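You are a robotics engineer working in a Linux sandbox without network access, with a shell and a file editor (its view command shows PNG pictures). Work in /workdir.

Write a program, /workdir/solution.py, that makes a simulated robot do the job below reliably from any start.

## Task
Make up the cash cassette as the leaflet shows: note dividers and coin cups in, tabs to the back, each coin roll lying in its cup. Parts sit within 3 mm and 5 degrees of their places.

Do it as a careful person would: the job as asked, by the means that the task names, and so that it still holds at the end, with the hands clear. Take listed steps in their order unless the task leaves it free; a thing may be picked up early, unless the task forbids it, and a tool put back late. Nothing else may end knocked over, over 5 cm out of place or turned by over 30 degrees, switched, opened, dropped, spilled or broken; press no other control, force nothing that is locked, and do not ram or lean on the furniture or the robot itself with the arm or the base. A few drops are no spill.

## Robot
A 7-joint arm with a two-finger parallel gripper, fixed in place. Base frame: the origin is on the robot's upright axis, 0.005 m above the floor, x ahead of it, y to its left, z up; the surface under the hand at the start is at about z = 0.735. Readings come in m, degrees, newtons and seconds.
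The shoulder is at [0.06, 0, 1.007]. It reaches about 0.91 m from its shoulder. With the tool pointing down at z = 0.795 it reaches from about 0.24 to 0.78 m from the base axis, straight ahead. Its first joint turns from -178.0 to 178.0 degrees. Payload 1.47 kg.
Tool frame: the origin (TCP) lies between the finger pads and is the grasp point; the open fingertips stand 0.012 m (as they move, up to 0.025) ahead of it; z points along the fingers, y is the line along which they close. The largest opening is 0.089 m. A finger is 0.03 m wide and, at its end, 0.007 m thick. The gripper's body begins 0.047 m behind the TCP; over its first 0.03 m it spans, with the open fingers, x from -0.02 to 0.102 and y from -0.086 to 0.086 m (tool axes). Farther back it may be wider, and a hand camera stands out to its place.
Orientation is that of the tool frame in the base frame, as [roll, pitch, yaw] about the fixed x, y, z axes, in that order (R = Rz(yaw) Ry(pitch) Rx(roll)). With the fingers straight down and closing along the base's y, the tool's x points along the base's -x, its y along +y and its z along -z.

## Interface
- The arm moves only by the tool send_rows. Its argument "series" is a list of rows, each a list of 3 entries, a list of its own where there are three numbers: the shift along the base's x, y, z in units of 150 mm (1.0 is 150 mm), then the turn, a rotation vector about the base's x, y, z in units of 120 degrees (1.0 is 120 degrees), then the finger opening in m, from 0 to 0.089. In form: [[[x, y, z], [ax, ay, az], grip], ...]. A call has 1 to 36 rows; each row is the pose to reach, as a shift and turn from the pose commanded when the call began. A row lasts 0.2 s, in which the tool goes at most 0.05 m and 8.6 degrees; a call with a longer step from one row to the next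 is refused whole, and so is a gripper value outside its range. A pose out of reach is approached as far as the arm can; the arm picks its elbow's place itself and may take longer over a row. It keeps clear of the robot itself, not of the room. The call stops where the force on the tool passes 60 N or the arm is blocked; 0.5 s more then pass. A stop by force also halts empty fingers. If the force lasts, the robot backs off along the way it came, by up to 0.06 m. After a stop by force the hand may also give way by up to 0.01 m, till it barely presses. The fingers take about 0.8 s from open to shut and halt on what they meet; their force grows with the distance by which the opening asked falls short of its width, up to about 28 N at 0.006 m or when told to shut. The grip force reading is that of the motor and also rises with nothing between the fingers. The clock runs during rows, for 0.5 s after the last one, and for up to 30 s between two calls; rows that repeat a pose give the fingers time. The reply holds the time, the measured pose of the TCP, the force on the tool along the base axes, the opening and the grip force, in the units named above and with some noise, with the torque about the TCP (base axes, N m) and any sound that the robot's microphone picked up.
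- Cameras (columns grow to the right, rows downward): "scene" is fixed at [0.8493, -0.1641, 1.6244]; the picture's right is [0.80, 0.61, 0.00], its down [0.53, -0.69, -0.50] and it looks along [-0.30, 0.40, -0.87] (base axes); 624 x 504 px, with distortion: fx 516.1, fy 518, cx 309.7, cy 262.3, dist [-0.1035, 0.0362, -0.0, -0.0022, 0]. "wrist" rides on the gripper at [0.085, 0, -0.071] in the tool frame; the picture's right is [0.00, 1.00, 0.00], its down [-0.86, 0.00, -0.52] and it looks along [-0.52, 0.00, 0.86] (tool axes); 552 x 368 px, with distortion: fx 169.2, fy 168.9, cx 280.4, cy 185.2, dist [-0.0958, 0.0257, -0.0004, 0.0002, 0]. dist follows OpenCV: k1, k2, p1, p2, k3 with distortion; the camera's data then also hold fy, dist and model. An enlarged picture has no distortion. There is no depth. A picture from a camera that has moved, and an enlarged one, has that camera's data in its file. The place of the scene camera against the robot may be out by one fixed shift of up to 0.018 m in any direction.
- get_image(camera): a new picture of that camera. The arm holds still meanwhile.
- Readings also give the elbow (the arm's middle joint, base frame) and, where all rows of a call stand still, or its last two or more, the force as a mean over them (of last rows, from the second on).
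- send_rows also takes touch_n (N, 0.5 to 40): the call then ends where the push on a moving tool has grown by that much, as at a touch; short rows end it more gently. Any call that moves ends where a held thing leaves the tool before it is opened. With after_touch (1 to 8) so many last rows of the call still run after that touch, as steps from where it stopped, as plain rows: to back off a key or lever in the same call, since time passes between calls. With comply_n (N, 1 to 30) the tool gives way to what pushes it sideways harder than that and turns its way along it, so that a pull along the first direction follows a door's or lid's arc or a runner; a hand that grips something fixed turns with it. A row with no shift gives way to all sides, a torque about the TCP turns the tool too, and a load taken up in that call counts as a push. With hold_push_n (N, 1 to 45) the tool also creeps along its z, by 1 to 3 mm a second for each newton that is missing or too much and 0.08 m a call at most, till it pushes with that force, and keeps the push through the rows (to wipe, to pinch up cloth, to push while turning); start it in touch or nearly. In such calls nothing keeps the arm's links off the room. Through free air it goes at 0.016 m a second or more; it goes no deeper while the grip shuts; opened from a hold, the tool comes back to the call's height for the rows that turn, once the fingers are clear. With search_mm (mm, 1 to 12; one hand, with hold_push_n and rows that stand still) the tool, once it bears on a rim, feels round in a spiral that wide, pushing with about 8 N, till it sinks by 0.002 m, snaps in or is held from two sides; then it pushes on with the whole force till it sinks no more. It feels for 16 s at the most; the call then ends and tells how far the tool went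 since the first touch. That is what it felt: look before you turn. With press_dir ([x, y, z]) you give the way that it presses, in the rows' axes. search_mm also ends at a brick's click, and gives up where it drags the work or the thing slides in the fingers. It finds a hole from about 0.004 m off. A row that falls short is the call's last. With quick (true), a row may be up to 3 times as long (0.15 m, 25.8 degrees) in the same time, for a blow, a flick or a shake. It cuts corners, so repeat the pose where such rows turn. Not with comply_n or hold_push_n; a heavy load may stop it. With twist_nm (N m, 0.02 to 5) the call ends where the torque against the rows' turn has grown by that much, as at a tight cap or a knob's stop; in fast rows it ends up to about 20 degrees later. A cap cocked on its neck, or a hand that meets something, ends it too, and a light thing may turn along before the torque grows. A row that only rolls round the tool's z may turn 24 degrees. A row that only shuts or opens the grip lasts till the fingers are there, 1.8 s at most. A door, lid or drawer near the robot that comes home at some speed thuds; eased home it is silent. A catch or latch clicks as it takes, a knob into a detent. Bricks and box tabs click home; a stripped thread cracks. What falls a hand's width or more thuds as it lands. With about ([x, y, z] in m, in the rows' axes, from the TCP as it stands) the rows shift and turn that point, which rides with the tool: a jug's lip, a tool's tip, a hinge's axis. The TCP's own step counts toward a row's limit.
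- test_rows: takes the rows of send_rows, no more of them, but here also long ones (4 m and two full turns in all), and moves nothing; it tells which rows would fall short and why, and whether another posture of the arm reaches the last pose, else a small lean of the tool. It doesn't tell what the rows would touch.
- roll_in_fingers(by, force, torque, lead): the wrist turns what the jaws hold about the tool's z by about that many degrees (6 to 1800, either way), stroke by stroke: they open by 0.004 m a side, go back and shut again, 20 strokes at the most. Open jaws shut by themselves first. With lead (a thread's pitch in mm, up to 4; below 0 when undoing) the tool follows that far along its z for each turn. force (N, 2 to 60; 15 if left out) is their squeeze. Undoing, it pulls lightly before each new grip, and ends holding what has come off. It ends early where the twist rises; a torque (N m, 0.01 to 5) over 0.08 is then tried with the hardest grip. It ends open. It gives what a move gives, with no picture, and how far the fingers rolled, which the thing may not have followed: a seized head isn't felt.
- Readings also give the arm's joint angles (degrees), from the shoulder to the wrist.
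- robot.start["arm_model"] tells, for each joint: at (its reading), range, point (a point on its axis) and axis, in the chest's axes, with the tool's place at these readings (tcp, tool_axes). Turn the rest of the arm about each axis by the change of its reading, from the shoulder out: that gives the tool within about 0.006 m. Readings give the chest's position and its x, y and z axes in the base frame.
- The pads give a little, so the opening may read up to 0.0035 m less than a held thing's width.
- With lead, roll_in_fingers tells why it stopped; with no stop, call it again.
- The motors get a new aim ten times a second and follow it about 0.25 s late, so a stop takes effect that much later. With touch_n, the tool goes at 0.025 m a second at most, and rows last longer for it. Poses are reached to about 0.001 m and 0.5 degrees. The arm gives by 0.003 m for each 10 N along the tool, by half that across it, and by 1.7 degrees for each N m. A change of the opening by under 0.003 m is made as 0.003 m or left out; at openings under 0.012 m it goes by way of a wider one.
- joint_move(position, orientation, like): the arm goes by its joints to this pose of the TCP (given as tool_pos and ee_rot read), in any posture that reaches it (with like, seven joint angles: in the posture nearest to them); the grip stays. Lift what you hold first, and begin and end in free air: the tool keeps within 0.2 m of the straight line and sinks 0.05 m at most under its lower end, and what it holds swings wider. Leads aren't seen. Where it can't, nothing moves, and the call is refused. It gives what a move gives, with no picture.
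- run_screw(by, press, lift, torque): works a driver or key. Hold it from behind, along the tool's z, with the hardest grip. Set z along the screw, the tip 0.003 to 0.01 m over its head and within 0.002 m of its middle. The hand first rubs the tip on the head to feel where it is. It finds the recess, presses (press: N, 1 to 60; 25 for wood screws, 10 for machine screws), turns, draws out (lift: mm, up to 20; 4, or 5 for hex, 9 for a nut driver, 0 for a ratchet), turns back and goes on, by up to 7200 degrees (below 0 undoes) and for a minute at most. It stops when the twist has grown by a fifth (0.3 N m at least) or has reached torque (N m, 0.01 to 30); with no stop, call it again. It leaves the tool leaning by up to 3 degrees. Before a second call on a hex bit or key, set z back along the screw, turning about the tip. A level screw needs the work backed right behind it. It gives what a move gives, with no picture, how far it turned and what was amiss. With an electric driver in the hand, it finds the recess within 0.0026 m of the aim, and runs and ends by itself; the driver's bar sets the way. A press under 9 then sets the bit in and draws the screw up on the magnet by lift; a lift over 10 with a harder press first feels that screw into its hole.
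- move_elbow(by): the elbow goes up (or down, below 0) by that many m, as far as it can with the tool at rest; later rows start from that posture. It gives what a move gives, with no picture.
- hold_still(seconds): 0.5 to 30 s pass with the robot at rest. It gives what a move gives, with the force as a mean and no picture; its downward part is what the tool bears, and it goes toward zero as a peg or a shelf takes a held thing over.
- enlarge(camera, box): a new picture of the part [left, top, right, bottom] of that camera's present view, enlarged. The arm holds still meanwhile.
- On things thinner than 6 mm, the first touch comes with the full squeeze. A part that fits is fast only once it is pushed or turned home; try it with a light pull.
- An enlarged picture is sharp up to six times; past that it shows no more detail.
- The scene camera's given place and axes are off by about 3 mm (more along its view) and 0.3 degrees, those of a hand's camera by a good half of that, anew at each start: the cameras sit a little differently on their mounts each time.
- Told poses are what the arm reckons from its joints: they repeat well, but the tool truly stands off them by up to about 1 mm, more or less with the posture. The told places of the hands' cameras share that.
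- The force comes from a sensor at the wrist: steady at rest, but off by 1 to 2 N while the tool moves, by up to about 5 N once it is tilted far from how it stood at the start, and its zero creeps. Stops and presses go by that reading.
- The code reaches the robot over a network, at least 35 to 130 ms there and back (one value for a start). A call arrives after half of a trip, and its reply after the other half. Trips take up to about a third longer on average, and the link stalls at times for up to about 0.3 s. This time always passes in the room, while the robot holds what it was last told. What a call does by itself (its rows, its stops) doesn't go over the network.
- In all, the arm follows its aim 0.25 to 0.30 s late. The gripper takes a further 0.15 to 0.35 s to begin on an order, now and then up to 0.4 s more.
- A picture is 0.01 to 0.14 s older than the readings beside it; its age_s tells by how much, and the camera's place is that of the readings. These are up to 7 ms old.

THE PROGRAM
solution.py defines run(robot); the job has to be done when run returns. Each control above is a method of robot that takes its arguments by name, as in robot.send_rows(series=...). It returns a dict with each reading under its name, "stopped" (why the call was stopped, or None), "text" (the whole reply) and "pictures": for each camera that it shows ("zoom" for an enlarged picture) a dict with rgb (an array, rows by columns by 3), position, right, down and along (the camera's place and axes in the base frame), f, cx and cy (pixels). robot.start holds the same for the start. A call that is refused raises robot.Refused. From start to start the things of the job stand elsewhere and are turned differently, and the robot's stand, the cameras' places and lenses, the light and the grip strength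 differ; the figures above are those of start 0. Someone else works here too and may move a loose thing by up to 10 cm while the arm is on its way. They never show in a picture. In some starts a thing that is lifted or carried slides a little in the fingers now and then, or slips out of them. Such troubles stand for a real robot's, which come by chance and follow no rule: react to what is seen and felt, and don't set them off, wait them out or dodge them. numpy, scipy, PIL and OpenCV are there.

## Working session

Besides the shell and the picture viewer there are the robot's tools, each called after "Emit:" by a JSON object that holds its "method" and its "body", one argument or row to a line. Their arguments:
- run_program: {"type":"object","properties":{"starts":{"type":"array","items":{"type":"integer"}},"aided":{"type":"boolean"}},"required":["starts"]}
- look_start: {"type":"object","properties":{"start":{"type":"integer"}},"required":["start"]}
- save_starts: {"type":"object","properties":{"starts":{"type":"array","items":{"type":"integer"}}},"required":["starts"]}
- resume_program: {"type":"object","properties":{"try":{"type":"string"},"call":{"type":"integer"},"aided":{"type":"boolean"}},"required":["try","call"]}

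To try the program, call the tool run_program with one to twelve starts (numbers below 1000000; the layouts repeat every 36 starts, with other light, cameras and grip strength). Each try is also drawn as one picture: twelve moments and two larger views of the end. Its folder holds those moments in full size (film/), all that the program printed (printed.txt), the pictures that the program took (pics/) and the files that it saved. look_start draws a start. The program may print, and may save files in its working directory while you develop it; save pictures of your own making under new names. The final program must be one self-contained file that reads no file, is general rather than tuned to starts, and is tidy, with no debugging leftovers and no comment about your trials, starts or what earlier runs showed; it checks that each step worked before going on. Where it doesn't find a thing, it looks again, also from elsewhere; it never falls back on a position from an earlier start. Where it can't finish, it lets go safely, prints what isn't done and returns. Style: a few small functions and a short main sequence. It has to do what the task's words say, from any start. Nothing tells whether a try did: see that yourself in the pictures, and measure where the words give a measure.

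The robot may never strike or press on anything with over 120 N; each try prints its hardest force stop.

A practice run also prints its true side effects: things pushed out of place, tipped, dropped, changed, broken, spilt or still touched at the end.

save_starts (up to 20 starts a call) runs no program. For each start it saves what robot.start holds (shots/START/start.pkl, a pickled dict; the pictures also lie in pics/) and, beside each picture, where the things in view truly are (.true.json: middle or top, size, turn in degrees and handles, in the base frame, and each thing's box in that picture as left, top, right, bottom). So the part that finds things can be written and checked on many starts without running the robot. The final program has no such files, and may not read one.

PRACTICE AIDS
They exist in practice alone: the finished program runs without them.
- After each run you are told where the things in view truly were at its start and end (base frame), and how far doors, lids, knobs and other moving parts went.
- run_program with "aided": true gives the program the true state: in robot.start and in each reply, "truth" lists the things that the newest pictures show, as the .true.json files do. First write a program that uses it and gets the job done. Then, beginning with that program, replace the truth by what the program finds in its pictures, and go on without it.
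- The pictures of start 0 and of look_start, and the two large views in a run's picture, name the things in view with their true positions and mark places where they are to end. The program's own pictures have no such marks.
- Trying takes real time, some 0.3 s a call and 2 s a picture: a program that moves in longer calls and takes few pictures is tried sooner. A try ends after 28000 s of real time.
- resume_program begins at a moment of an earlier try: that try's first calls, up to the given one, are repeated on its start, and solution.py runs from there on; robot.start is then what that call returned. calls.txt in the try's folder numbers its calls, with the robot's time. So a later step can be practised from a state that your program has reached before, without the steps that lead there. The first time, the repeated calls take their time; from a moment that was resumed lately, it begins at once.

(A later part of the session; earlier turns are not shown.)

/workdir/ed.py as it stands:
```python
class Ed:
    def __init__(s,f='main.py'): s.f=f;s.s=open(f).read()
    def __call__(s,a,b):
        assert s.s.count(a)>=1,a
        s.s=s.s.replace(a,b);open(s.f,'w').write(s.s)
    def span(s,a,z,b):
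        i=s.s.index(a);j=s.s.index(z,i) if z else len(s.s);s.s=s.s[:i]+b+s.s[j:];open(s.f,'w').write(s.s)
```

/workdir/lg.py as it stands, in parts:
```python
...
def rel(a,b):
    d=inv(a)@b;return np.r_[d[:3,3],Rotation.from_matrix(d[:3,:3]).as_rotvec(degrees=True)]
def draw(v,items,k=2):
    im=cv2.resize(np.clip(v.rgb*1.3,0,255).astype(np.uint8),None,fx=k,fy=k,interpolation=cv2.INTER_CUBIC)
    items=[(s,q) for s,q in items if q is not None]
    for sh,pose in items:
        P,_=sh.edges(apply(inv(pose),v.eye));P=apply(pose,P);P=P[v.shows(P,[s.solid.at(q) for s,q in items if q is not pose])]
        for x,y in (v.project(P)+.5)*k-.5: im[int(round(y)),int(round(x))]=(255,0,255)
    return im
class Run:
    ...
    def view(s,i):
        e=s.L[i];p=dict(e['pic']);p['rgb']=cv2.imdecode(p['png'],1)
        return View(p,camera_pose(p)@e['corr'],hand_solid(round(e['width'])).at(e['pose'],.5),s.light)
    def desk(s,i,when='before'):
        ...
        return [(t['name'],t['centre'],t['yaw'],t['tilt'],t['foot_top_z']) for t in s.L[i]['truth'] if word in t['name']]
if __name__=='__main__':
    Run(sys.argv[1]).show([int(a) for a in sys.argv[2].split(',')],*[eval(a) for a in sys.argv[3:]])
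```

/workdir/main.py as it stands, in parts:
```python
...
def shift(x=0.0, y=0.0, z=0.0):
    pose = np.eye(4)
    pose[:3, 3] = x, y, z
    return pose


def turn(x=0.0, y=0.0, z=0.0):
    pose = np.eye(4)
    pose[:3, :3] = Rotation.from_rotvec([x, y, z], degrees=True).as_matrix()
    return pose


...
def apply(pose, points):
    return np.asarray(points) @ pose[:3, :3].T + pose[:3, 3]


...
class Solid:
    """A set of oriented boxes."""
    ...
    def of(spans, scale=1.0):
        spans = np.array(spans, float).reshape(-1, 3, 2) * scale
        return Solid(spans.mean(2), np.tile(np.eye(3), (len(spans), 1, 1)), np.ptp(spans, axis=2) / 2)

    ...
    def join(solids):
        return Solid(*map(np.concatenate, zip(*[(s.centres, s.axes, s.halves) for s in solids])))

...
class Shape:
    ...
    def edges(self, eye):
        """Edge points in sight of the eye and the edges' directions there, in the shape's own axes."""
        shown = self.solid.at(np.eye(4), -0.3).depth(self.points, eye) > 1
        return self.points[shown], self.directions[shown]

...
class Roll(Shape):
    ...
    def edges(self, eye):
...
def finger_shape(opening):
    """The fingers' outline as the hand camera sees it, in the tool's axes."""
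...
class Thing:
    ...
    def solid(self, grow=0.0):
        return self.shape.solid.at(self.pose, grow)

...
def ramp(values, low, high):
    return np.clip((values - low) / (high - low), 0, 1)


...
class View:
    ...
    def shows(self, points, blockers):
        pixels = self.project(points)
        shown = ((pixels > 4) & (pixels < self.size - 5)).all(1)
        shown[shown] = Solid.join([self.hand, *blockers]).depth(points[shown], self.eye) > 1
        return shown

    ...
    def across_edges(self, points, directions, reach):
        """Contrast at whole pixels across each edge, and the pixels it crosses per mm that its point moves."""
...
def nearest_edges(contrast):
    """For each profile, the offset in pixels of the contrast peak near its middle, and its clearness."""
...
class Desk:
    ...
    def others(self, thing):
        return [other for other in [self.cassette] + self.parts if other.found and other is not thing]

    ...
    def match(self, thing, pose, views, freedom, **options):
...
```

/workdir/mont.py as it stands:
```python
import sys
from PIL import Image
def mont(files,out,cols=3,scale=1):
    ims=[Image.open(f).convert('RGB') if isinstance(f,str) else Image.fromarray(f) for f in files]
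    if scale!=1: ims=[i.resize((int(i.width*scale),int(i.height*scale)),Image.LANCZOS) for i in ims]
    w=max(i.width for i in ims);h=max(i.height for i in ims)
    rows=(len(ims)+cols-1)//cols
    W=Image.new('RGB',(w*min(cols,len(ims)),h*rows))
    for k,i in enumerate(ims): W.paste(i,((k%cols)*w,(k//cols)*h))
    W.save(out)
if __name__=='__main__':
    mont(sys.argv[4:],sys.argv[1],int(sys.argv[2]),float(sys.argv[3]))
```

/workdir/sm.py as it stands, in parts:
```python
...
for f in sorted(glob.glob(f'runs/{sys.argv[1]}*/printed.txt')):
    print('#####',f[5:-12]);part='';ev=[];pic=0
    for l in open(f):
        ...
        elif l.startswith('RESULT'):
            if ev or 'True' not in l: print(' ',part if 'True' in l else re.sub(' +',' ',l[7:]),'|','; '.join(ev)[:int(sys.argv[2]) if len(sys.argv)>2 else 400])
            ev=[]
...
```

Emit:
{"method": "run_program", "body": {
  "starts": [100,101,102,103,104,105,106,107]
}}

```text
start 100: the program ran to its end; ended at 716 s after 438 calls; force stops 0; side effects: none; picture: runs/020_start100/film.png
truly, at the start (base frame, m): cash cassette middle [0.565, 0.393, 0.775], turned -42.0 degrees; two euro coin cup middle [0.388, 0.613, 0.771], turned -48.0 degrees; two euro coin roll middle [0.399, 0.276, 0.759], turned -33.0 degrees; one euro coin cup middle [0.654, 0.095, 0.771], turned -47.0 degrees; one euro coin roll middle [0.505, 0.14, 0.758], turned -43.0 degrees; fifty cent coin cup middle [0.832, 0.164, 0.771], turned -43.0 degrees; fifty cent coin roll middle [0.285, 0.383, 0.758], turned -36.0 degrees; twenty cent coin cup middle [0.167, 0.498, 0.771], turned -50.0 degrees; twenty cent coin roll middle [0.484, 0.2, 0.757], turned -41.0 degrees; ten cent coin cup middle [0.331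, 0.683, 0.771], turned -35.0 degrees; ten cent coin roll middle [0.561, 0.113, 0.756], turned -49.0 degrees; five cent coin cup middle [0.234, 0.458, 0.771], turned -47.0 degrees; five cent coin roll middle [0.361, 0.317, 0.757], turned -37.0 degrees; two cent coin cup middle [0.798, 0.236, 0.771], turned -50.0 degrees; two cent coin roll middle [0.435, 0.222, 0.755], turned -51.0 degrees; one cent coin cup middle [0.732, 0.053, 0.771], turned -48.0 degrees
truly, at the end (base frame, m): cash cassette middle [0.565, 0.393, 0.775], turned -42.0 degrees; two euro coin cup middle [0.399, 0.494, 0.777], turned -42.0 degrees; two euro coin roll middle [0.399, 0.493, 0.77], turned -42.0 degrees; one euro coin cup middle [0.439, 0.457, 0.777], turned -42.0 degrees; one euro coin roll middle [0.438, 0.457, 0.769], turned -43.0 degrees; fifty cent coin cup middle [0.479, 0.42, 0.777], turned -42.0 degrees; fifty cent coin roll middle [0.48, 0.42, 0.769], turned -43.0 degrees; twenty cent coin cup middle [0.52, 0.384, 0.777], turned -42.0 degrees; twenty cent coin roll middle [0.519, 0.383, 0.768], turned -42.0 degrees; ten cent coin cup middle [0.559, 0.348, 0.777], turned -42.0 degrees; ten cent coin roll middle [0.559, 0.347, 0.767], turned -43.0 degrees; five cent coin cup middle [0.6, 0.311, 0.777], turned -42.0 degrees; five cent coin roll middle [0.598, 0.311, 0.768], turned -42.0 degrees; two cent coin cup middle [0.639, 0.274, 0.777], turned -42.0 degrees; two cent coin roll middle [0.639, 0.275, 0.766], turned -42.0 degrees; one cent coin cup middle [0.68, 0.237, 0.777], turned -42.0 degrees

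start 101: the program ran to its end; ended at 834 s after 495 calls; force stops 0; side effects: none; picture: runs/020_start101/film.png
truly, at the start (base frame, m): cash cassette middle [0.483, 0.488, 0.765], turned -32.0 degrees; two euro coin cup middle [0.256, 0.648, 0.76], turned -32.0 degrees; two euro coin roll middle [0.363, 0.333, 0.749], turned -20.0 degrees; one euro coin cup middle [0.649, 0.244, 0.76], turned -33.0 degrees; one euro coin roll middle [0.521, 0.275, 0.748], turned -19.0 degrees; fifty cent coin cup middle [0.798, 0.336, 0.76], turned -36.0 degrees; fifty cent coin roll middle [0.212, 0.404, 0.748], turned -30.0 degrees; twenty cent coin cup middle [0.093, 0.519, 0.76], turned -25.0 degrees; twenty cent coin roll middle [0.463, 0.295, 0.747], turned -28.0 degrees; ten cent coin cup middle [0.181, 0.725, 0.76], turned -37.0 degrees; ten cent coin roll middle [0.543, 0.212, 0.746], turned -30.0 degrees; five cent coin cup middle [0.17, 0.46, 0.76], turned -25.0 degrees; five cent coin roll middle [0.3, 0.37, 0.747], turned -25.0 degrees; two cent coin cup middle [0.742, 0.392, 0.76], turned -39.0 degrees; two cent coin roll middle [0.418, 0.312, 0.745], turned -35.0 degrees; one cent coin cup middle [0.706, 0.17, 0.76], turned -28.0 degrees
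truly, at the end (base frame, m): cash cassette middle [0.483, 0.488, 0.765], turned -32.0 degrees; two euro coin cup middle [0.306, 0.557, 0.767], turned -32.0 degrees; two euro coin roll middle [0.305, 0.559, 0.759], turned -33.0 degrees; one euro coin cup middle [0.351, 0.529, 0.767], turned -32.0 degrees; one euro coin roll middle [0.351, 0.529, 0.759], turned -32.0 degrees; fifty cent coin cup middle [0.396, 0.5, 0.767], turned -32.0 degrees; fifty cent coin roll middle [0.396, 0.501, 0.759], turned -32.0 degrees; twenty cent coin cup middle [0.441, 0.471, 0.767], turned -32.0 degrees; twenty cent coin roll middle [0.439, 0.472, 0.758], turned -33.0 degrees; ten cent coin cup middle [0.486, 0.443, 0.767], turned -32.0 degrees; ten cent coin roll middle [0.486, 0.442, 0.757], turned -32.0 degrees; five cent coin cup middle [0.532, 0.414, 0.767], turned -32.0 degrees; five cent coin roll middle [0.532, 0.415, 0.757], turned -32.0 degrees; two cent coin cup middle [0.577, 0.386, 0.767], turned -32.0 degrees; two cent coin roll middle [0.576, 0.386, 0.756], turned -32.0 degrees; one cent coin cup middle [0.622, 0.357, 0.767], turned -32.0 degrees

start 102: the program ran to its end; ended at 792 s after 467 calls; force stops 0; side effects: none; picture: runs/020_start102/film.png
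truly, at the start (base frame, m): cash cassette middle [0.599, 0.312, 0.763], turned -46.0 degrees; two euro coin cup middle [0.477, 0.561, 0.759], turned -65.0 degrees; two euro coin roll middle [0.416, 0.206, 0.749], turned -44.0 degrees; one euro coin cup middle [0.617, -0.023, 0.759], turned -41.0 degrees; one euro coin roll middle [0.527, 0.074, 0.748], turned -43.0 degrees; fifty cent coin cup middle [0.854, 0.085, 0.759], turned -53.0 degrees; fifty cent coin roll middle [0.313, 0.344, 0.748], turned -67.0 degrees; twenty cent coin cup middle [0.259, 0.485, 0.759], turned -66.0 degrees; twenty cent coin roll middle [0.521, 0.153, 0.747], turned -48.0 degrees; ten cent coin cup middle [0.384, 0.598, 0.759], turned -61.0 degrees; ten cent coin roll middle [0.565, 0.036, 0.746], turned -55.0 degrees; five cent coin cup middle [0.375, 0.467, 0.759], turned -32.0 degrees; five cent coin roll middle [0.393, 0.274, 0.747], turned -57.0 degrees; two cent coin cup middle [0.813, 0.147, 0.759], turned -58.0 degrees; two cent coin roll middle [0.473, 0.187, 0.746], turned -54.0 degrees; one cent coin cup middle [0.76, -0.017, 0.759], turned -50.0 degrees
truly, at the end (base frame, m): cash cassette middle [0.599, 0.312, 0.763], turned -46.0 degrees; two euro coin cup middle [0.457, 0.412, 0.765], turned -47.0 degrees; two euro coin roll middle [0.457, 0.414, 0.758], turned -46.0 degrees; one euro coin cup middle [0.491, 0.377, 0.765], turned -46.0 degrees; one euro coin roll middle [0.491, 0.376, 0.757], turned -45.0 degrees; fifty cent coin cup middle [0.525, 0.342, 0.765], turned -46.0 degrees; fifty cent coin roll middle [0.524, 0.341, 0.758], turned -46.0 degrees; twenty cent coin cup middle [0.558, 0.307, 0.765], turned -46.0 degrees; twenty cent coin roll middle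 [0.557, 0.306, 0.757], turned -47.0 degrees; ten cent coin cup middle [0.592, 0.271, 0.765], turned -46.0 degrees; ten cent coin roll middle [0.591, 0.271, 0.756], turned -46.0 degrees; five cent coin cup middle [0.625, 0.236, 0.765], turned -46.0 degrees; five cent coin roll middle [0.624, 0.236, 0.756], turned -46.0 degrees; two cent coin cup middle [0.658, 0.201, 0.765], turned -46.0 degrees; two cent coin roll middle [0.658, 0.2, 0.755], turned -47.0 degrees; one cent coin cup middle [0.692, 0.166, 0.765], turned -46.0 degrees

start 103: the program ran to its end; ended at 1295 s after 729 calls; force stops 0; side effects: none; picture: runs/020_start103/film.png
truly, at the start (base frame, m): cash cassette middle [0.507, 0.465, 0.771], turned -40.0 degrees; two euro coin cup middle [0.34, 0.657, 0.768], turned -44.0 degrees; two euro coin roll middle [0.358, 0.275, 0.757], turned -11.0 degrees; one euro coin cup middle [0.673, 0.198, 0.768], turned -46.0 degrees; one euro coin roll middle [0.551, 0.25, 0.756], turned -37.0 degrees; fifty cent coin cup middle [0.833, 0.256, 0.768], turned -34.0 degrees; fifty cent coin roll middle [0.235, 0.366, 0.757], turned -35.0 degrees; twenty cent coin cup middle [0.119, 0.495, 0.768], turned -22.0 degrees; twenty cent coin roll middle [0.476, 0.255, 0.756], turned -34.0 degrees; ten cent coin cup middle [0.266, 0.741, 0.768], turned -28.0 degrees; ten cent coin roll middle [0.507, 0.168, 0.755], turned -60.0 degrees; five cent coin cup middle [0.205, 0.479, 0.768], turned -25.0 degrees; five cent coin roll middle [0.305, 0.303, 0.755], turned -33.0 degrees; two cent coin cup middle [0.775, 0.311, 0.768], turned -43.0 degrees; two cent coin roll middle [0.417, 0.256, 0.754], turned -34.0 degrees; one cent coin cup middle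 [0.728, 0.102, 0.768], turned -41.0 degrees
truly, at the end (base frame, m): cash cassette middle [0.462, 0.508, 0.771], turned -37.0 degrees; two euro coin cup middle [0.308, 0.581, 0.773], turned -37.0 degrees; two euro coin roll middle [0.307, 0.583, 0.767], turned -36.0 degrees; one euro coin cup middle [0.347, 0.552, 0.773], turned -36.0 degrees; one euro coin roll middle [0.345, 0.552, 0.766], turned -36.0 degrees; fifty cent coin cup middle [0.385, 0.524, 0.773], turned -37.0 degrees; fifty cent coin roll middle [0.383, 0.525, 0.766], turned -37.0 degrees; twenty cent coin cup middle [0.424, 0.496, 0.773], turned -37.0 degrees; twenty cent coin roll middle [0.424, 0.495, 0.765], turned -36.0 degrees; ten cent coin cup middle [0.461, 0.468, 0.773], turned -36.0 degrees; ten cent coin roll middle [0.461, 0.467, 0.764], turned -37.0 degrees; five cent coin cup middle [0.499, 0.44, 0.773], turned -37.0 degrees; five cent coin roll middle [0.498, 0.439, 0.765], turned -37.0 degrees; two cent coin cup middle [0.538, 0.41, 0.773], turned -37.0 degrees; two cent coin roll middle [0.535, 0.411, 0.764], turned -37.0 degrees; one cent coin cup middle [0.575, 0.382, 0.773], turned -37.0 degrees

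start 104: the program ran to its end; ended at 879 s after 498 calls; force stops 0; side effects: none; picture: runs/020_start104/film.png
truly, at the start (base frame, m): cash cassette middle [0.47, 0.526, 0.775], turned -31.0 degrees; two euro coin cup middle [0.246, 0.682, 0.771], turned -35.0 degrees; two euro coin roll middle [0.364, 0.392, 0.759], turned -29.0 degrees; one euro coin cup middle [0.637, 0.29, 0.771], turned -36.0 degrees; one euro coin roll middle [0.485, 0.294, 0.758], turned -5.0 degrees; fifty cent coin cup middle [0.8, 0.363, 0.771], turned -30.0 degrees; fifty cent coin roll middle [0.201, 0.466, 0.759], turned -30.0 degrees; twenty cent coin cup middle [0.076, 0.578, 0.771], turned -42.0 degrees; twenty cent coin roll middle [0.435, 0.321, 0.758], turned -23.0 degrees; ten cent coin cup middle [0.184, 0.777, 0.771], turned 1.0 degrees; ten cent coin roll middle [0.548, 0.277, 0.756], turned -15.0 degrees; five cent coin cup middle [0.18, 0.572, 0.771], turned -32.0 degrees; five cent coin roll middle [0.278, 0.381, 0.757], turned -15.0 degrees; two cent coin cup middle [0.761, 0.448, 0.771], turned -26.0 degrees; two cent coin roll middle [0.392, 0.337, 0.756], turned -29.0 degrees; one cent coin cup middle [0.705, 0.264, 0.771], turned -27.0 degrees
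truly, at the end (base frame, m): cash cassette middle [0.47, 0.526, 0.775], turned -31.0 degrees; two euro coin cup middle [0.294, 0.59, 0.777], turned -31.0 degrees; two euro coin roll middle [0.294, 0.589, 0.77], turned -31.0 degrees; one euro coin cup middle [0.339, 0.563, 0.777], turned -31.0 degrees; one euro coin roll middle [0.339, 0.563, 0.769], turned -31.0 degrees; fifty cent coin cup middle [0.384, 0.536, 0.777], turned -31.0 degrees; fifty cent coin roll middle [0.386, 0.535, 0.769], turned -31.0 degrees; twenty cent coin cup middle [0.429, 0.509, 0.777], turned -31.0 degrees; twenty cent coin roll middle [0.428, 0.508, 0.768], turned -30.0 degrees; ten cent coin cup middle [0.474, 0.481, 0.777], turned -31.0 degrees; ten cent coin roll middle [0.473, 0.481, 0.767], turned 148.0 degrees; five cent coin cup middle [0.519, 0.454, 0.777], turned -31.0 degrees; five cent coin roll middle [0.518, 0.453, 0.767], turned -31.0 degrees; two cent coin cup middle [0.564, 0.427, 0.777], turned -31.0 degrees; two cent coin roll middle [0.562, 0.428, 0.767], turned -31.0 degrees; one cent coin cup middle [0.609, 0.399, 0.777], turned -31.0 degrees

start 105: the program ran to its end; ended at 1257 s after 699 calls; force stops 0; side effects: none; picture: runs/020_start105/film.png
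truly, at the start (base frame, m): cash cassette middle [0.536, 0.388, 0.764], turned -42.0 degrees; two euro coin cup middle [0.362, 0.593, 0.76], turned -39.0 degrees; two euro coin roll middle [0.399, 0.261, 0.749], turned -54.0 degrees; one euro coin cup middle [0.625, 0.074, 0.76], turned -34.0 degrees; one euro coin roll middle [0.505, 0.108, 0.747], turned -46.0 degrees; fifty cent coin cup middle [0.889, 0.244, 0.76], turned -28.0 degrees; fifty cent coin roll middle [0.277, 0.392, 0.748], turned -34.0 degrees; twenty cent coin cup middle [0.162, 0.554, 0.76], turned -21.0 degrees; twenty cent coin roll middle [0.503, 0.197, 0.747], turned -51.0 degrees; ten cent coin cup middle [0.29, 0.673, 0.76], turned -34.0 degrees; ten cent coin roll middle [0.561, 0.087, 0.746], turned -44.0 degrees; five cent coin cup middle [0.224, 0.469, 0.76], turned -34.0 degrees; five cent coin roll middle [0.342, 0.306, 0.746], turned -43.0 degrees; two cent coin cup middle [0.761, 0.232, 0.76], turned -37.0 degrees; two cent coin roll middle [0.45, 0.225, 0.745], turned -35.0 degrees; one cent coin cup middle [0.77, 0.11, 0.76], turned -48.0 degrees
truly, at the end (base frame, m): cash cassette middle [0.536, 0.388, 0.764], turned -42.0 degrees; two euro coin cup middle [0.38, 0.481, 0.766], turned -42.0 degrees; two euro coin roll middle [0.379, 0.48, 0.759], turned -42.0 degrees; one euro coin cup middle [0.417, 0.446, 0.766], turned -42.0 degrees; one euro coin roll middle [0.417, 0.445, 0.758], turned -42.0 degrees; fifty cent coin cup middle [0.456, 0.413, 0.766], turned -41.0 degrees; fifty cent coin roll middle [0.455, 0.412, 0.758], turned -41.0 degrees; twenty cent coin cup middle [0.493, 0.379, 0.766], turned -42.0 degrees; twenty cent coin roll middle [0.493, 0.378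, 0.757], turned -42.0 degrees; ten cent coin cup middle [0.532, 0.345, 0.766], turned -42.0 degrees; ten cent coin roll middle [0.532, 0.345, 0.756], turned -42.0 degrees; five cent coin cup middle [0.569, 0.311, 0.766], turned -42.0 degrees; five cent coin roll middle [0.57, 0.311, 0.757], turned -42.0 degrees; two cent coin cup middle [0.608, 0.277, 0.766], turned -42.0 degrees; two cent coin roll middle [0.609, 0.276, 0.756], turned -42.0 degrees; one cent coin cup middle [0.646, 0.244, 0.766], turned -42.0 degrees

start 106: the program ran to its end; ended at 1542 s after 858 calls; force stops 0; side effects: none; picture: runs/020_start106/film.png
truly, at the start (base frame, m): cash cassette middle [0.597, 0.251, 0.771], turned -52.0 degrees; two euro coin cup middle [0.464, 0.465, 0.767], turned -53.0 degrees; two euro coin roll middle [0.401, 0.146, 0.757], turned -75.0 degrees; one euro coin cup middle [0.665, -0.037, 0.767], turned -47.0 degrees; one euro coin roll middle [0.523, 0.008, 0.756], turned -65.0 degrees; fifty cent coin cup middle [0.835, -0.024, 0.767], turned -64.0 degrees; fifty cent coin roll middle [0.324, 0.298, 0.756], turned -69.0 degrees; twenty cent coin cup middle [0.259, 0.473, 0.767], turned -74.0 degrees; twenty cent coin roll middle [0.518, 0.069, 0.755], turned -45.0 degrees; ten cent coin cup middle [0.381, 0.568, 0.767], turned -62.0 degrees; ten cent coin roll middle [0.551, -0.035, 0.754], turned -39.0 degrees; five cent coin cup middle [0.339, 0.42, 0.767], turned -73.0 degrees; five cent coin roll middle [0.38, 0.191, 0.755], turned -56.0 degrees; two cent coin cup middle [0.776, 0.023, 0.767], turned -59.0 degrees; two cent coin roll middle [0.489, 0.111, 0.754], turned -51.0 degrees; one cent coin cup middle [0.702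, -0.101, 0.767], turned -63.0 degrees
truly, at the end (base frame, m): cash cassette middle [0.597, 0.251, 0.771], turned -52.0 degrees; two euro coin cup middle [0.466, 0.364, 0.773], turned -52.0 degrees; two euro coin roll middle [0.465, 0.362, 0.766], turned -50.0 degrees; one euro coin cup middle [0.496, 0.326, 0.773], turned -52.0 degrees; one euro coin roll middle [0.494, 0.325, 0.765], turned -52.0 degrees; fifty cent coin cup middle [0.526, 0.287, 0.773], turned -52.0 degrees; fifty cent coin roll middle [0.526, 0.287, 0.766], turned -51.0 degrees; twenty cent coin cup middle [0.556, 0.249, 0.773], turned -52.0 degrees; twenty cent coin roll middle [0.615, 0.174, 0.765], turned -52.0 degrees; ten cent coin cup middle [0.586, 0.211, 0.773], turned -52.0 degrees; ten cent coin roll middle [0.587, 0.212, 0.763], turned 128.0 degrees; five cent coin cup middle [0.616, 0.173, 0.773], turned -52.0 degrees; five cent coin roll middle [0.381, 0.19, 0.755], turned -58.0 degrees; two cent coin cup middle [0.646, 0.135, 0.773], turned -52.0 degrees; two cent coin roll middle [0.646, 0.134, 0.763], turned -52.0 degrees; one cent coin cup middle [0.676, 0.097, 0.773], turned -52.0 degrees

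start 107: the program ran to its end; ended at 887 s after 517 calls; force stops 0; side effects: none; picture: runs/020_start107/film.png
truly, at the start (base frame, m): cash cassette middle [0.591, 0.313, 0.777], turned -52.0 degrees; two euro coin cup middle [0.427, 0.525, 0.772], turned -44.0 degrees; two euro coin roll middle [0.431, 0.201, 0.761], turned -57.0 degrees; one euro coin cup middle [0.615, -0.028, 0.772], turned -49.0 degrees; one euro coin roll middle [0.544, 0.067, 0.76], turned -59.0 degrees; fifty cent coin cup middle [0.865, 0.064, 0.772], turned -48.0 degrees; fifty cent coin roll middle [0.317, 0.342, 0.761], turned -54.0 degrees; twenty cent coin cup middle [0.258, 0.49, 0.772], turned -39.0 degrees; twenty cent coin roll middle [0.477, 0.103, 0.76], turned -64.0 degrees; ten cent coin cup middle [0.36, 0.585, 0.772], turned -37.0 degrees; ten cent coin roll middle [0.584, 0.034, 0.758], turned -53.0 degrees; five cent coin cup middle [0.326, 0.439, 0.772], turned -58.0 degrees; five cent coin roll middle [0.355, 0.243, 0.759], turned -47.0 degrees; two cent coin cup middle [0.804, 0.135, 0.772], turned -39.0 degrees; two cent coin roll middle [0.452, 0.145, 0.758], turned -51.0 degrees; one cent coin cup middle [0.692, -0.082, 0.772], turned -43.0 degrees
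truly, at the end (base frame, m): cash cassette middle [0.591, 0.313, 0.777], turned -52.0 degrees; two euro coin cup middle [0.451, 0.434, 0.779], turned -52.0 degrees; two euro coin roll middle [0.451, 0.436, 0.772], turned -52.0 degrees; one euro coin cup middle [0.483, 0.394, 0.779], turned -52.0 degrees; one euro coin roll middle [0.482, 0.393, 0.771], turned -52.0 degrees; fifty cent coin cup middle [0.515, 0.353, 0.779], turned -52.0 degrees; fifty cent coin roll middle [0.516, 0.352, 0.771], turned -52.0 degrees; twenty cent coin cup middle [0.547, 0.311, 0.779], turned -52.0 degrees; twenty cent coin roll middle [0.547, 0.311, 0.77], turned -52.0 degrees; ten cent coin cup middle [0.579, 0.271, 0.779], turned -52.0 degrees; ten cent coin roll middle [0.579, 0.271, 0.769], turned -52.0 degrees; five cent coin cup middle [0.61, 0.229, 0.779], turned -52.0 degrees; five cent coin roll middle [0.61, 0.228, 0.769], turned -52.0 degrees; two cent coin cup middle [0.642, 0.189, 0.779], turned -52.0 degrees; two cent coin roll middle [0.642, 0.189, 0.768], turned -52.0 degrees; one cent coin cup middle [0.674, 0.147, 0.779], turned -52.0 degrees
```

```bash
cd /workdir && python3 - <<'E'
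from ed import Ed
rep=Ed('sm.py')
rep("            if ev or 'True' not in l:","            if any(not re.match(r'\\[[-\\d. ]*\\]t|T\\d|SHORT [0-5]\\.',e) for e in ev) or len(ev)>5 or 'True' not in l:")
rep("'; '.join(ev)[","'; '.join(ev).replace('tNone','')[")
E
python3 sm.py 020 330
```

```text
##### 020_start100
  1 cent cup | p68 hover 0.87/0.44 [-0. -3.7 0. -0. -0. -0.1]
  The cassette is made up.
  END cpu 31 clock 716.3
##### 020_start101
  50 cent cup | p39 held 0.55/0.82 [-0.1 0.3 2.4 1.6 -0. -0.2]; p39 held 0.85/0.94 [ 0. -0.3 -4.9 0.1 -0. -0.2]
  5 cent cup | [#211]SLIP; STOP; p60 held 0.47/0.85 [-0. 0.1 3.4 0.6 -0. -0.2]; p60 held 0.86/0.99 [ 0.1 -0.2 -4.5 0.5 0. -0.2]
  50 cent roll | p88 hover 0.04/0.00 [-0.5 0.1 0. 0. -0. 1.5]; p88 hover 0.10/0.00 [-4.3 -4.7 -0. 0. 0. -5.6]; MOVED; [4.8 0.2]; T364; [-0.3 0.5]
  The cassette is made up.
  END cpu 38 clock 834.3
##### 020_start102
  The cassette is made up.
  END cpu 38 clock 791.7
##### 020_start103
  DESK 0.9303020506167725 743.7494300290681 [-0.4  1.   2.7] [38.7 41.7 44.4] 0.3212797 missing ['note divider 3'] p5 unsure itnitoittiteit itnitoittiteit itditiitvitiitditeitrit it1it it0it.it5it9it/it0it.it7it4it p5 unsure itnitoittiteit itnitoittiteit itditiitvitiitditeitrit it2it it0it.it5it7it/it0it.it7it2it p5 lost itnitoittiteit itnitoittiteit itditiitvitiitditeitrit it3it it0it.it5it4it/it0it.it7it3it p5 unsure itnitoittiteit it2it0it itciteitnittit itcituitpit it0it.it6it4it/it0it.it9it4it p5 unsure itnitoittiteit it1it0it itciteitnittit itcituitpit it0it.it6it1it/it0it.it9it2it
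  note divider 3 False [96.8 -0.3 0. -0.4 2.7 0.2] | DRAG [-24.   -0.1]; T82; p25 lost track cassette 0.46/1.00; DRAG [-24.   -0.5]; T111; p33 lost track cassette 0.47/1.00; DRAG [-24.   -0.9]; T141; THERE IS NO ROOM TO GRASP 
  2 euro cup | p45(-263,38,13 n0.00)>U30/30 c1
  50 cent cup | T223; MET
  20 cent cup | [#268]SLIP; STOP; [#290]SLIP; STOP; p82 held 0.73/0.89 [ 0. -0. 1.2 -2.9 0. 0.1]
  10 cent cup | p91 hover 0.16/-0.01 [ 0.5 0.4 0. 0. -0. -0.9]; p91 hover 0.16/-0.04 [ 0.5 -1.3 0. 0. -0. -0.8]; MOVED
  2 euro roll | p123(9,-242,11 n0.00)>U1/0 c4; p125 unsure note cassette 0.58/1.00; [4.5 -2.1]; T468; [-1.8 0.6]
  1 euro roll | p132 hover 0.50/0.96 [-2. -0.2 -0.1 -0.1 -0. 1.9]; p132 hover 0.50/0.96 [-2. -0.2 -0.1 -0.1 -0. 1.9]; [-0.5 -1.1]
  50 cent roll | p137 hover 0.00/0.98 [-0.2 0.1 -0. 0. 0. -0. ]; p137 hover 0.00/0.98 [-0.2 0.1 -0. 0. 0. -0. ]; p137 hover 0.00/0.98 [-0.2 0.1 -0. 0. 0. -0. ]; p137 lost track note divider 3 0.00/0.98; [4.2 0.3]; T527; p142 hover 0.00/0.97 [ 0. 0. 0. 0. -0. 0.]; p142 hover 0.00/0.97 [ 0. 0. 0. 0. -0. 0.]; p142 hover 0.00/0.97 [ 0. 0. 0. 0. -0. 
  note divider 3 False [95.4 -0.9 0.7 -0.9 5.3 -0.5] | DRAG [-24.   -0.9]; T683; DRAG [-24.   -1.2]; T700; DRAG [-24.   -1.5]; T719; THE FINGERTIPS DO NOT FIND; THERE IS NO ROOM TO GRASP 
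  Not done: note divider 3
  END cpu 150 clock 1295.1
##### 020_start104
  note divider 3 | T77; T78; SHORT 7.6; T82; T83; SHORT 25.6; T88; SHORT 6.1
  50 cent roll | [#332]SLIP; STOP; [-4.8 -0.2]; T359; [2. 0.5]
  1 cent roll | p117 hover 0.74/0.89 [-0.4 4.9 0. 0. 0. 0.2]; [3.8 0.7]; T491; [0.7 -1.5]
  The cassette is made up.
  END cpu 35 clock 879.1
##### 020_start105
  DESK 0.995756286263215 734.5842467015881 [ 1.2 -0.2  0.6] [37.9 38.1 38.6] 0.31268695 missing ['note divider 3'] p5 unsure itnitoittiteit itnitoittiteit itditiitvitiitditeitrit it1it it0it.it5it8it/it0it.it7it6it p5 unsure itnitoittiteit itnitoittiteit itditiitvitiitditeitrit it2it it0it.it5it8it/it0it.it7it4it p5 lost itnitoittiteit itnitoittiteit itditiitvitiitditeitrit it3it it0it.it5it4it/it0it.it7it5it p5 unsure itnitoittiteit it2it iteituitritoit itcituitpit it0it.it6it2it/it0it.it8it8it
  note divider 1 | T29; T30; SHORT 48.3; T34; T35; SHORT 22.1; T39; T40; SHORT 48.9
  note divider 3 False [202.1 -0.5 0.6 -0.6 -2.5 0.2] | DRAG [ 8.5 -8.5]; T102; DRAG [-24.   0.]; T118; DRAG [-24.   0.]; T135; THERE IS NO ROOM TO GRASP 
  50 cent cup | p60 lost note cassette 0.54/1.00; IT DOES NOT GO IN; p68 held 0.39/0.92 [-0.8 0. -0.6 0. 2.5 -0.1]; p68 held 0.80/0.96 [ 0. -0.1 -6. -0. -2.4 0.1]; p68 unsure note cassette 0.63/1.00
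  10 cent cup | p82 held 0.57/0.83 [-0. -0.4 0.3 -2.2 -0.1 -0.2]; p82 held 0.80/0.91 [-0. -1.1 -5. 1.2 -0.1 -0.2]
  5 cent cup | p94 unsure note it 0.63/0.93
  2 euro roll | p114 unsure note cassette 0.61/1.00; p115 hover 0.55/0.64 [-0.2 1.4 -0. -0. -0. 2.5]; p115 hover 0.55/0.64 [-0.2 1.4 -0. -0. -0. 2.5]; p115 hover 0.54/0.75 [ 3.3 0.2 0. -0. -0. 3.3]; [0.2 -1.2]
  1 euro roll | [#437]SLIP; STOP; p122 unsure note cassette 0.63/1.00; p123 hover 0.72/0.68 [-0.4 -3.6 -0. -0. -0. 0.2]; [0.8 -1.3]
  50 cent roll | p127 unsure note cassette 0.59/1.00; p128 hover 0.70/0.70 [-0. -3.1 -0. -0. -0. 0.3]; [0.8 -0.6]
  20 cent roll | p132 unsure note cassette 0.60/1.00; p133 hover 0.85/0.86 [-0.4 0.5 -0. -0. 0. 2.8]; [0.5 -1.4]
  10 cent roll | p137 unsure note cassette 0.64/1.00; [-1.7 -1.3]; T527; [0.5 -0.6]
  1 cent roll | p155 hover 0.02/0.00 [ 0.3 0.8 0. 0. -0. -2. ]; p155 hover 0.02/0.00 [ 0.5 2.2 -0. -0. -0. -3.3]; MOVED; p160 hover 0.43/0.85 [-0.6 -0.6 -0. 0. -0. 0.8]; p160 hover 0.53/0.88 [-1.3 -5.7 -0.3 0. 0. -0.4]; MOVED; [4.5 0.8]; T635; [0.5 -1.2]
  note divider 3 False [203.4 -0.1 0.9 -1.1 3.5 -0.1] | p170 unsure note it 0.60/0.95; DRAG [24.  0.]; T655; DRAG [24. -0.]; T672; DRAG [-24.   0.]; T689; THE FINGERTIPS DO NOT FIND; THERE IS NO ROOM TO GRASP 
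  Not done: note divider 3
  END cpu 161 clock 1257.4
##### 020_start106
  note divider 1 | p7 lost track 20 cent roll 0.36/0.41; p11 unsure note 20 cent roll 0.61/0.47
  50 cent cup | p41 lost track 20 cent roll 0.54/0.53; p45 unsure note 20 cent roll 0.62/0.59
  20 cent cup | p52 hover 0.04/-0.14 [-0.2 2.7 -0. -0. 0. 0.1]; p52 hover 0.13/-0.28 [-9.2 -5.6 -0.1 0. -0. -2.6]; MOVED; T218
  1 cent cup | p80 lost track 20 cent roll 0.48/0.56; p84 unsure note 20 cent roll 0.64/0.59; T326; T327; SHORT 11.5; T331; T332; SHORT 12.9; IT DOES NOT GO IN; T356; T357; SHORT 12.6; T361
  2 euro roll | p99 hover 0.60/0.67 [ 3.3 -0.7 -0. -0. -0. 3.2]; [0.3 -1.8]
  1 euro roll | p104 hover 0.68/0.62 [ 3.9 -1.2 0. -0. -0. 4.5]; [-4.2 -0.7]; T412; p105 hover 0.68/0.63 [ 3.8 -1.1 0. -0. -0. 4.3]; [3.2 1.5]; T420; p106 hover 0.66/0.64 [ 3.2 -0.8 0. -0. -0. 4.2]; [-0.8 -1.7]
  20 cent roll False [-458. -47.5 -13.4 0.1 -0. -4.3] | p115 unsure note it 0.63/0.58; DRAG [-40.   -0.1]; T458; DRAG [-40.   -0.1]; T478; p123 unsure note it 0.58/0.59; DRAG [-40.   -0.1]; T494; THERE IS NO ROOM TO GRASP 
  5 cent roll | [-4. -0.3]; T554; [-4.7 -0.3]; T564; [2. -3.]; T574; [-0.2 -0.3]
  1 cent roll False [292.7 151.9 -8.5 -0.3 -0. -3.7] | T612; MET; T621; MET; T630; MET; T639; MET; T648; MET; T657; MET; T666; MET; T675; MET; T684; MET; T693; MET
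  20 cent roll False [-456.8 -46.2 -11.9 -0.2 -0. -4.2] | p183 lost note it 0.54/0.59; False [457.5 47.7]; p192 unsure note it 0.62/0.54; DRAG [-40.   -0.1]; T732; p196 unsure note it 0.56/0.59; DRAG [-40.   -0.1]; T752; p200 unsure note it 0.64/0.59; DRAG [-40.   -0.1]; T768; p204 lost note it 0.55/0.60; False [457.4 47.9]; p213 unsure note it 0.63/0.55; THERE IS NO ROOM TO GRASP 
  1 cent roll | T809; MET; T818; MET; T827; MET; T836; MET; [2. -0.3]
  Not done: 20 cent roll
  END cpu 122 clock 1541.6
##### 020_start107
  note divider 2 | [#50]SLIP; STOP; p18(68,-36,19 n0.96)>U50/24 c13; [#65]SLIP; STOP; p23(68,-36,19 n0.96)>U50/24 c13
  1 cent cup | p79 held 0.44/0.96 [ 0. -0.3 -1.1 -3. -0. 0. ]; p79 held 0.89/0.96 [ 0. -0.6 -4.4 1.1 0. -0. ]
  1 cent roll | [#495]SLIP; STOP; [0.3 -0.4]
  The cassette is made up.
  END cpu 45 clock 886.6
```

```bash
cd /workdir && sed -i "s/part='';ev/part='~';ev/" sm.py && grep -h DESK runs/020*/printed.txt | cut -c1-120 | sed 's/\([0-9]\.[0-9]\{3\}\)[0-9]*/\1/g'; python3 - <<'E'
from lg import *
ims=[]
for r,i in (('020_start105',4),('020_start106',4),('020_start103',4)):
    R=Run(r);d=R.desk(6);im=draw(R.view(i),[(t.shape,t.pose) for t in d.others(None)],1);print(im.shape);ims.append(im[:,100:])
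R=Run('020_start105');d=R.desk(114,'after');ims.append(draw(R.view(114),[(t.shape,t.pose) for t in d.others(None)],1)[:ims[0].shape[0],:ims[0].shape[1]])
mont(ims,'v/a.png',2)
E
```

```text
DESK 1.064 742.870 [1.5 2.8 3.1] [41.1 39.4 37. ] 0.138 missing []
DESK 1.046 735.775 [-1.   1.1  1.2] [45.6 44.7 42.2] 0.346 missing []
DESK 0.954 736.380 [-0.9  2.   0.8] [45.3 42.3 41.3] 0.335 missing []
DESK 0.930 743.749 [-0.4  1.   2.7] [38.7 41.7 44.4] 0.321 missing ['note divider 3']
DESK 1.030 746.669 [ 1.4  2.9 -5. ] [38.5 36.4 34.2] 0.290 missing []
DESK 0.995 734.584 [ 1.2 -0.2  0.6] [37.9 38.1 38.6] 0.312 missing ['note divider 3']
DESK 0.947 744.683 [ 2.   2.4 -0.1] [43.  43.4 42.6] 0.175 missing []
DESK 1.016 747.119 [-0.9  2.6 -0.8] [47.9 46.7 43.4] 0.226 missing []
(372, 552, 3)
(372, 552, 3)
(372, 552, 3)
```

View /workdir/v/a.png

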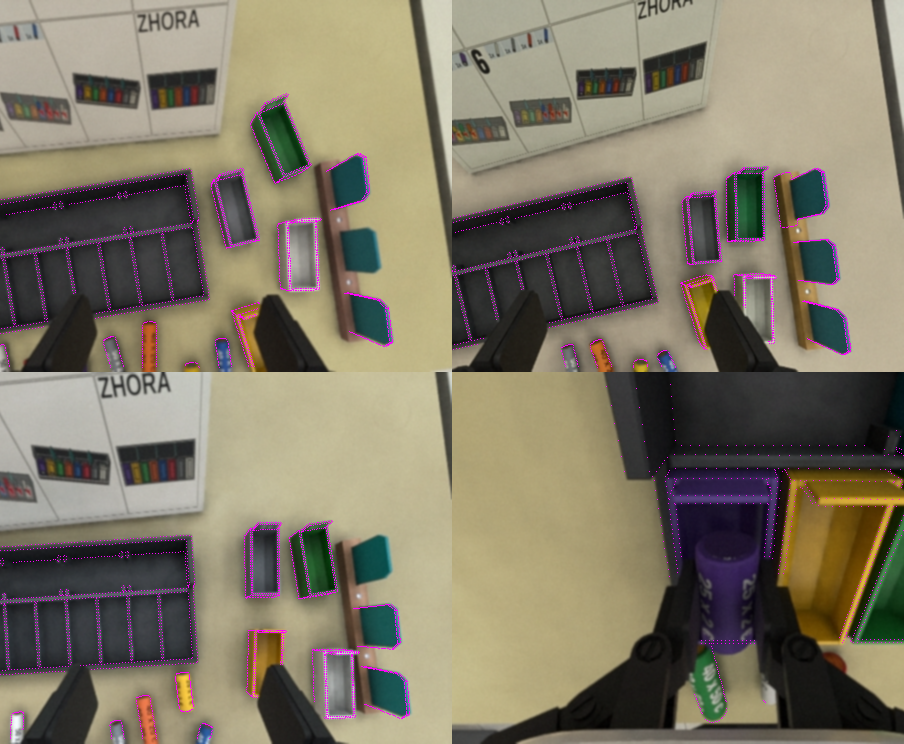

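```bash
cd /workdir && cat > t20.py <<'E'
from lg import *
def bundle(R,idx,free,finger=1,it=12):
    d=R.desk(6);T=d.others(None);n=len(T);corr=R.L[6]['corr'].copy();ff=1;dz=0
    def views(ix):
        o=[]
        for i in ix:
            R.L[i]['corr']=corr;v=R.view(i);v.f*=ff;o.append(v)
        return o
    for k in range(it):
        H=np.zeros((9+3*n,)*2);g=np.zeros(9+3*n);V=views(idx);sup=[[] for t in T]
        fv=views([finger])[0];fv.hand=Solid.of([])
        jobs=[(j,t.shape,t.pose,v,[o.solid(.7) for o in T if o is not t]) for j,t in enumerate(T) for v in V]+[(-1,finger_shape(R.L[finger]['width']),R.L[finger]['pose'],fv,[])]
        for j,sh,pose,v,bl in jobs:
            P,D=sh.edges(apply(inv(pose),v.eye));P,D=apply(pose,P),D@pose[:3,:3].T;s=v.shows(P,bl)
            if s.sum()<10: continue
            P=P[s];c,lev=v.across_edges(P,D[s],4);off,cl=nearest_edges(c);w=cl/(1+off**2)**2*min(1,150/len(cl))
            J=np.zeros((len(P),9+3*n));J[:,:3]=-lev@v.axes.T;J[:,3:6]=-np.radians(np.cross(P-v.eye,lev)@v.axes.T)
            loc=(P-v.eye)@v.axes.T;J[:,6]=((lev@v.axes.T)[:,:2]*loc[:,:2]).sum(1)/100
            if j>=0:
                J[:,7]=lev[:,2];J[:,8]=(lev*(P-[*pose[:2,3],d.table+dz])).sum(1)/100;J[:,9+3*j:11+3*j]=lev[:,:2];J[:,11+3*j]=np.radians(np.cross(P-pose[:3,3],lev)[:,2]);sup[j]+=list(cl*ramp(abs(off),1.5,.7))
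            else: fs=np.mean(cl*ramp(abs(off),1.5,.7))
            J[:,:9]*=free;H+=J.T*w@J;g+=J.T@(w*off)
        x=np.linalg.solve(H+.05*np.eye(len(g)),g);x[:9]*=free
        corr=corr@shift(*x[:3])@turn(*x[3:6]);ff*=1+x[6]/100;dz+=x[7];d.scale*=1+x[8]/100
        for j,t in enumerate(T): t.pose=shift(*x[9+3*j:11+3*j],x[7]+t.rest*x[8]/100)@t.pose@turn(z=x[11+3*j])@np.diag([1+x[8]/100]*3+[1])
    S=[np.mean(s) for s in sup];c=rel(np.eye(4),corr)
    return f'{c[:3]} rot {c[3:].round(2).tolist()} f {ff:.3f} table {d.table+dz:.1f} s {d.scale:.3f} sup cas {S[0]:.2f} div {S[1]:.2f} all {np.mean(S):.2f} fing {fs:.2f}'
if __name__=='__main__':
  for r in sys.argv[1:]:
    for free in ([0]*7+[1,1],[1]*6+[0,1,1],[1]*9):
        print(r,bundle(Run('020_start'+r),[2,3,4,5,6,7],np.array(free)),flush=True)
E
export OMP_NUM_THREADS=1; (python3 t20.py 105 103 >/tmp/a & python3 t20.py 106 102 >/tmp/b; wait); cat /tmp/a /tmp/b; grep -m8 PIC runs/020_start105/printed.txt
```

```text
105 [ 1.2 -0.2  0.6] rot [0.0, 0.0, 0.0] f 1.000 table 734.0 s 0.993 sup cas 0.80 div 0.52 all 0.72 fing 0.86
105 [ 0.9  0.7 -0.5] rot [-0.12, -0.0, -0.17] f 1.000 table 735.5 s 0.990 sup cas 0.86 div 0.52 all 0.75 fing 0.70
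105 [ 1.   0.2 -0.5] rot [-0.11, 0.03, -0.17] f 1.005 table 733.8 s 0.991 sup cas 0.89 div 0.52 all 0.75 fing 0.88
103 [-0.4  1.   2.7] rot [0.0, 0.0, 0.0] f 1.000 table 743.6 s 0.929 sup cas 0.83 div 0.51 all 0.72 fing 0.90
103 [-0.4  1.4  2.3] rot [-0.06, 0.08, 0.24] f 1.000 table 744.0 s 0.927 sup cas 0.89 div 0.53 all 0.77 fing 0.95
103 [-0.5  1.3  2.1] rot [-0.05, 0.09, 0.24] f 1.002 table 743.5 s 0.927 sup cas 0.90 div 0.53 all 0.77 fing 0.96
106 [ 2.   2.4 -0.1] rot [0.0, 0.0, 0.0] f 1.000 table 744.2 s 0.946 sup cas 0.88 div 0.80 all 0.79 fing 0.92
106 [ 2.2  3.2 -1.8] rot [-0.17, -0.14, 0.02] f 1.000 table 746.1 s 0.944 sup cas 0.91 div 0.86 all 0.80 fing 0.74
106 [ 2.1  2.9 -1.8] rot [-0.19, -0.11, 0.03] f 1.004 table 745.0 s 0.945 sup cas 0.92 div 0.87 all 0.80 fing 0.81
102 [-0.9  2.   0.8] rot [0.0, 0.0, 0.0] f 1.000 table 736.4 s 0.952 sup cas 0.92 div 0.87 all 0.84 fing 0.98
102 [-0.6  2.5  0.1] rot [-0.01, -0.11, 0.09] f 1.000 table 736.9 s 0.952 sup cas 0.95 div 0.89 all 0.85 fing 0.94
102 [-0.6  2.3 -0. ] rot [-0.01, -0.09, 0.1] f 1.003 table 736.0 s 0.952 sup cas 0.96 div 0.89 all 0.85 fing 0.97
  #2 PIC 0 pose-aim [ 0.4 -0.8 -0.1  0.  -0.   0.1]
  #4 PIC 1 pose-aim [ 0.7 -0.7 -0.   0.  -0.3 -0.3]
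  #6 PIC 2 pose-aim [ 0.5 -0.3  0.1  0.   0.  -0.1]
  #8 PIC 3 pose-aim [ 0.5 -0.2 -0.2  0.   0.  -0.2]
  #10 PIC 4 pose-aim [ 0.5 -0.3 -0.1  0.   0.  -0.1]
  #12 PIC 5 pose-aim [ 0.2 -0.5 -0.2  0.  -0.  -0.1]
  #14 PIC 6 pose-aim [ 0.1 -0.4 -0.4 -0.1 -0.3 -0.1]
  #16 PIC 7 pose-aim [ 0.4 -0.5 -0.5 -0.1 -0.3 -0.1]
```

```bash
cd /workdir && ls
```

```text
build.sh
col.py
dev.py
ed.py
explib.py
fit2.py
fit3.py
fit4.py
fit5.py
fitcas.py
harness.py
kin.py
lg.py
main.py
main_v0.py
main_v1.py
main_v2.py
main_v3.py
main_v4.py
mkstate.py
mont.py
pics
pl.py
runs
shapefit.py
shots
slide.py
sm.py
solution.py
start0
state.py
t1.py
t10.py
t11.py
t12.py
t13.py
t14.py
t15.py
t16.py
t17.py
t18.py
t19.py
t2.py
t20.py
t3.py
t4.py
t5.py
t6.py
t7.py
t8.py
t9.py
touch.py
tum.py
v
x1.py
x2.py
x3.py
x4.py
```

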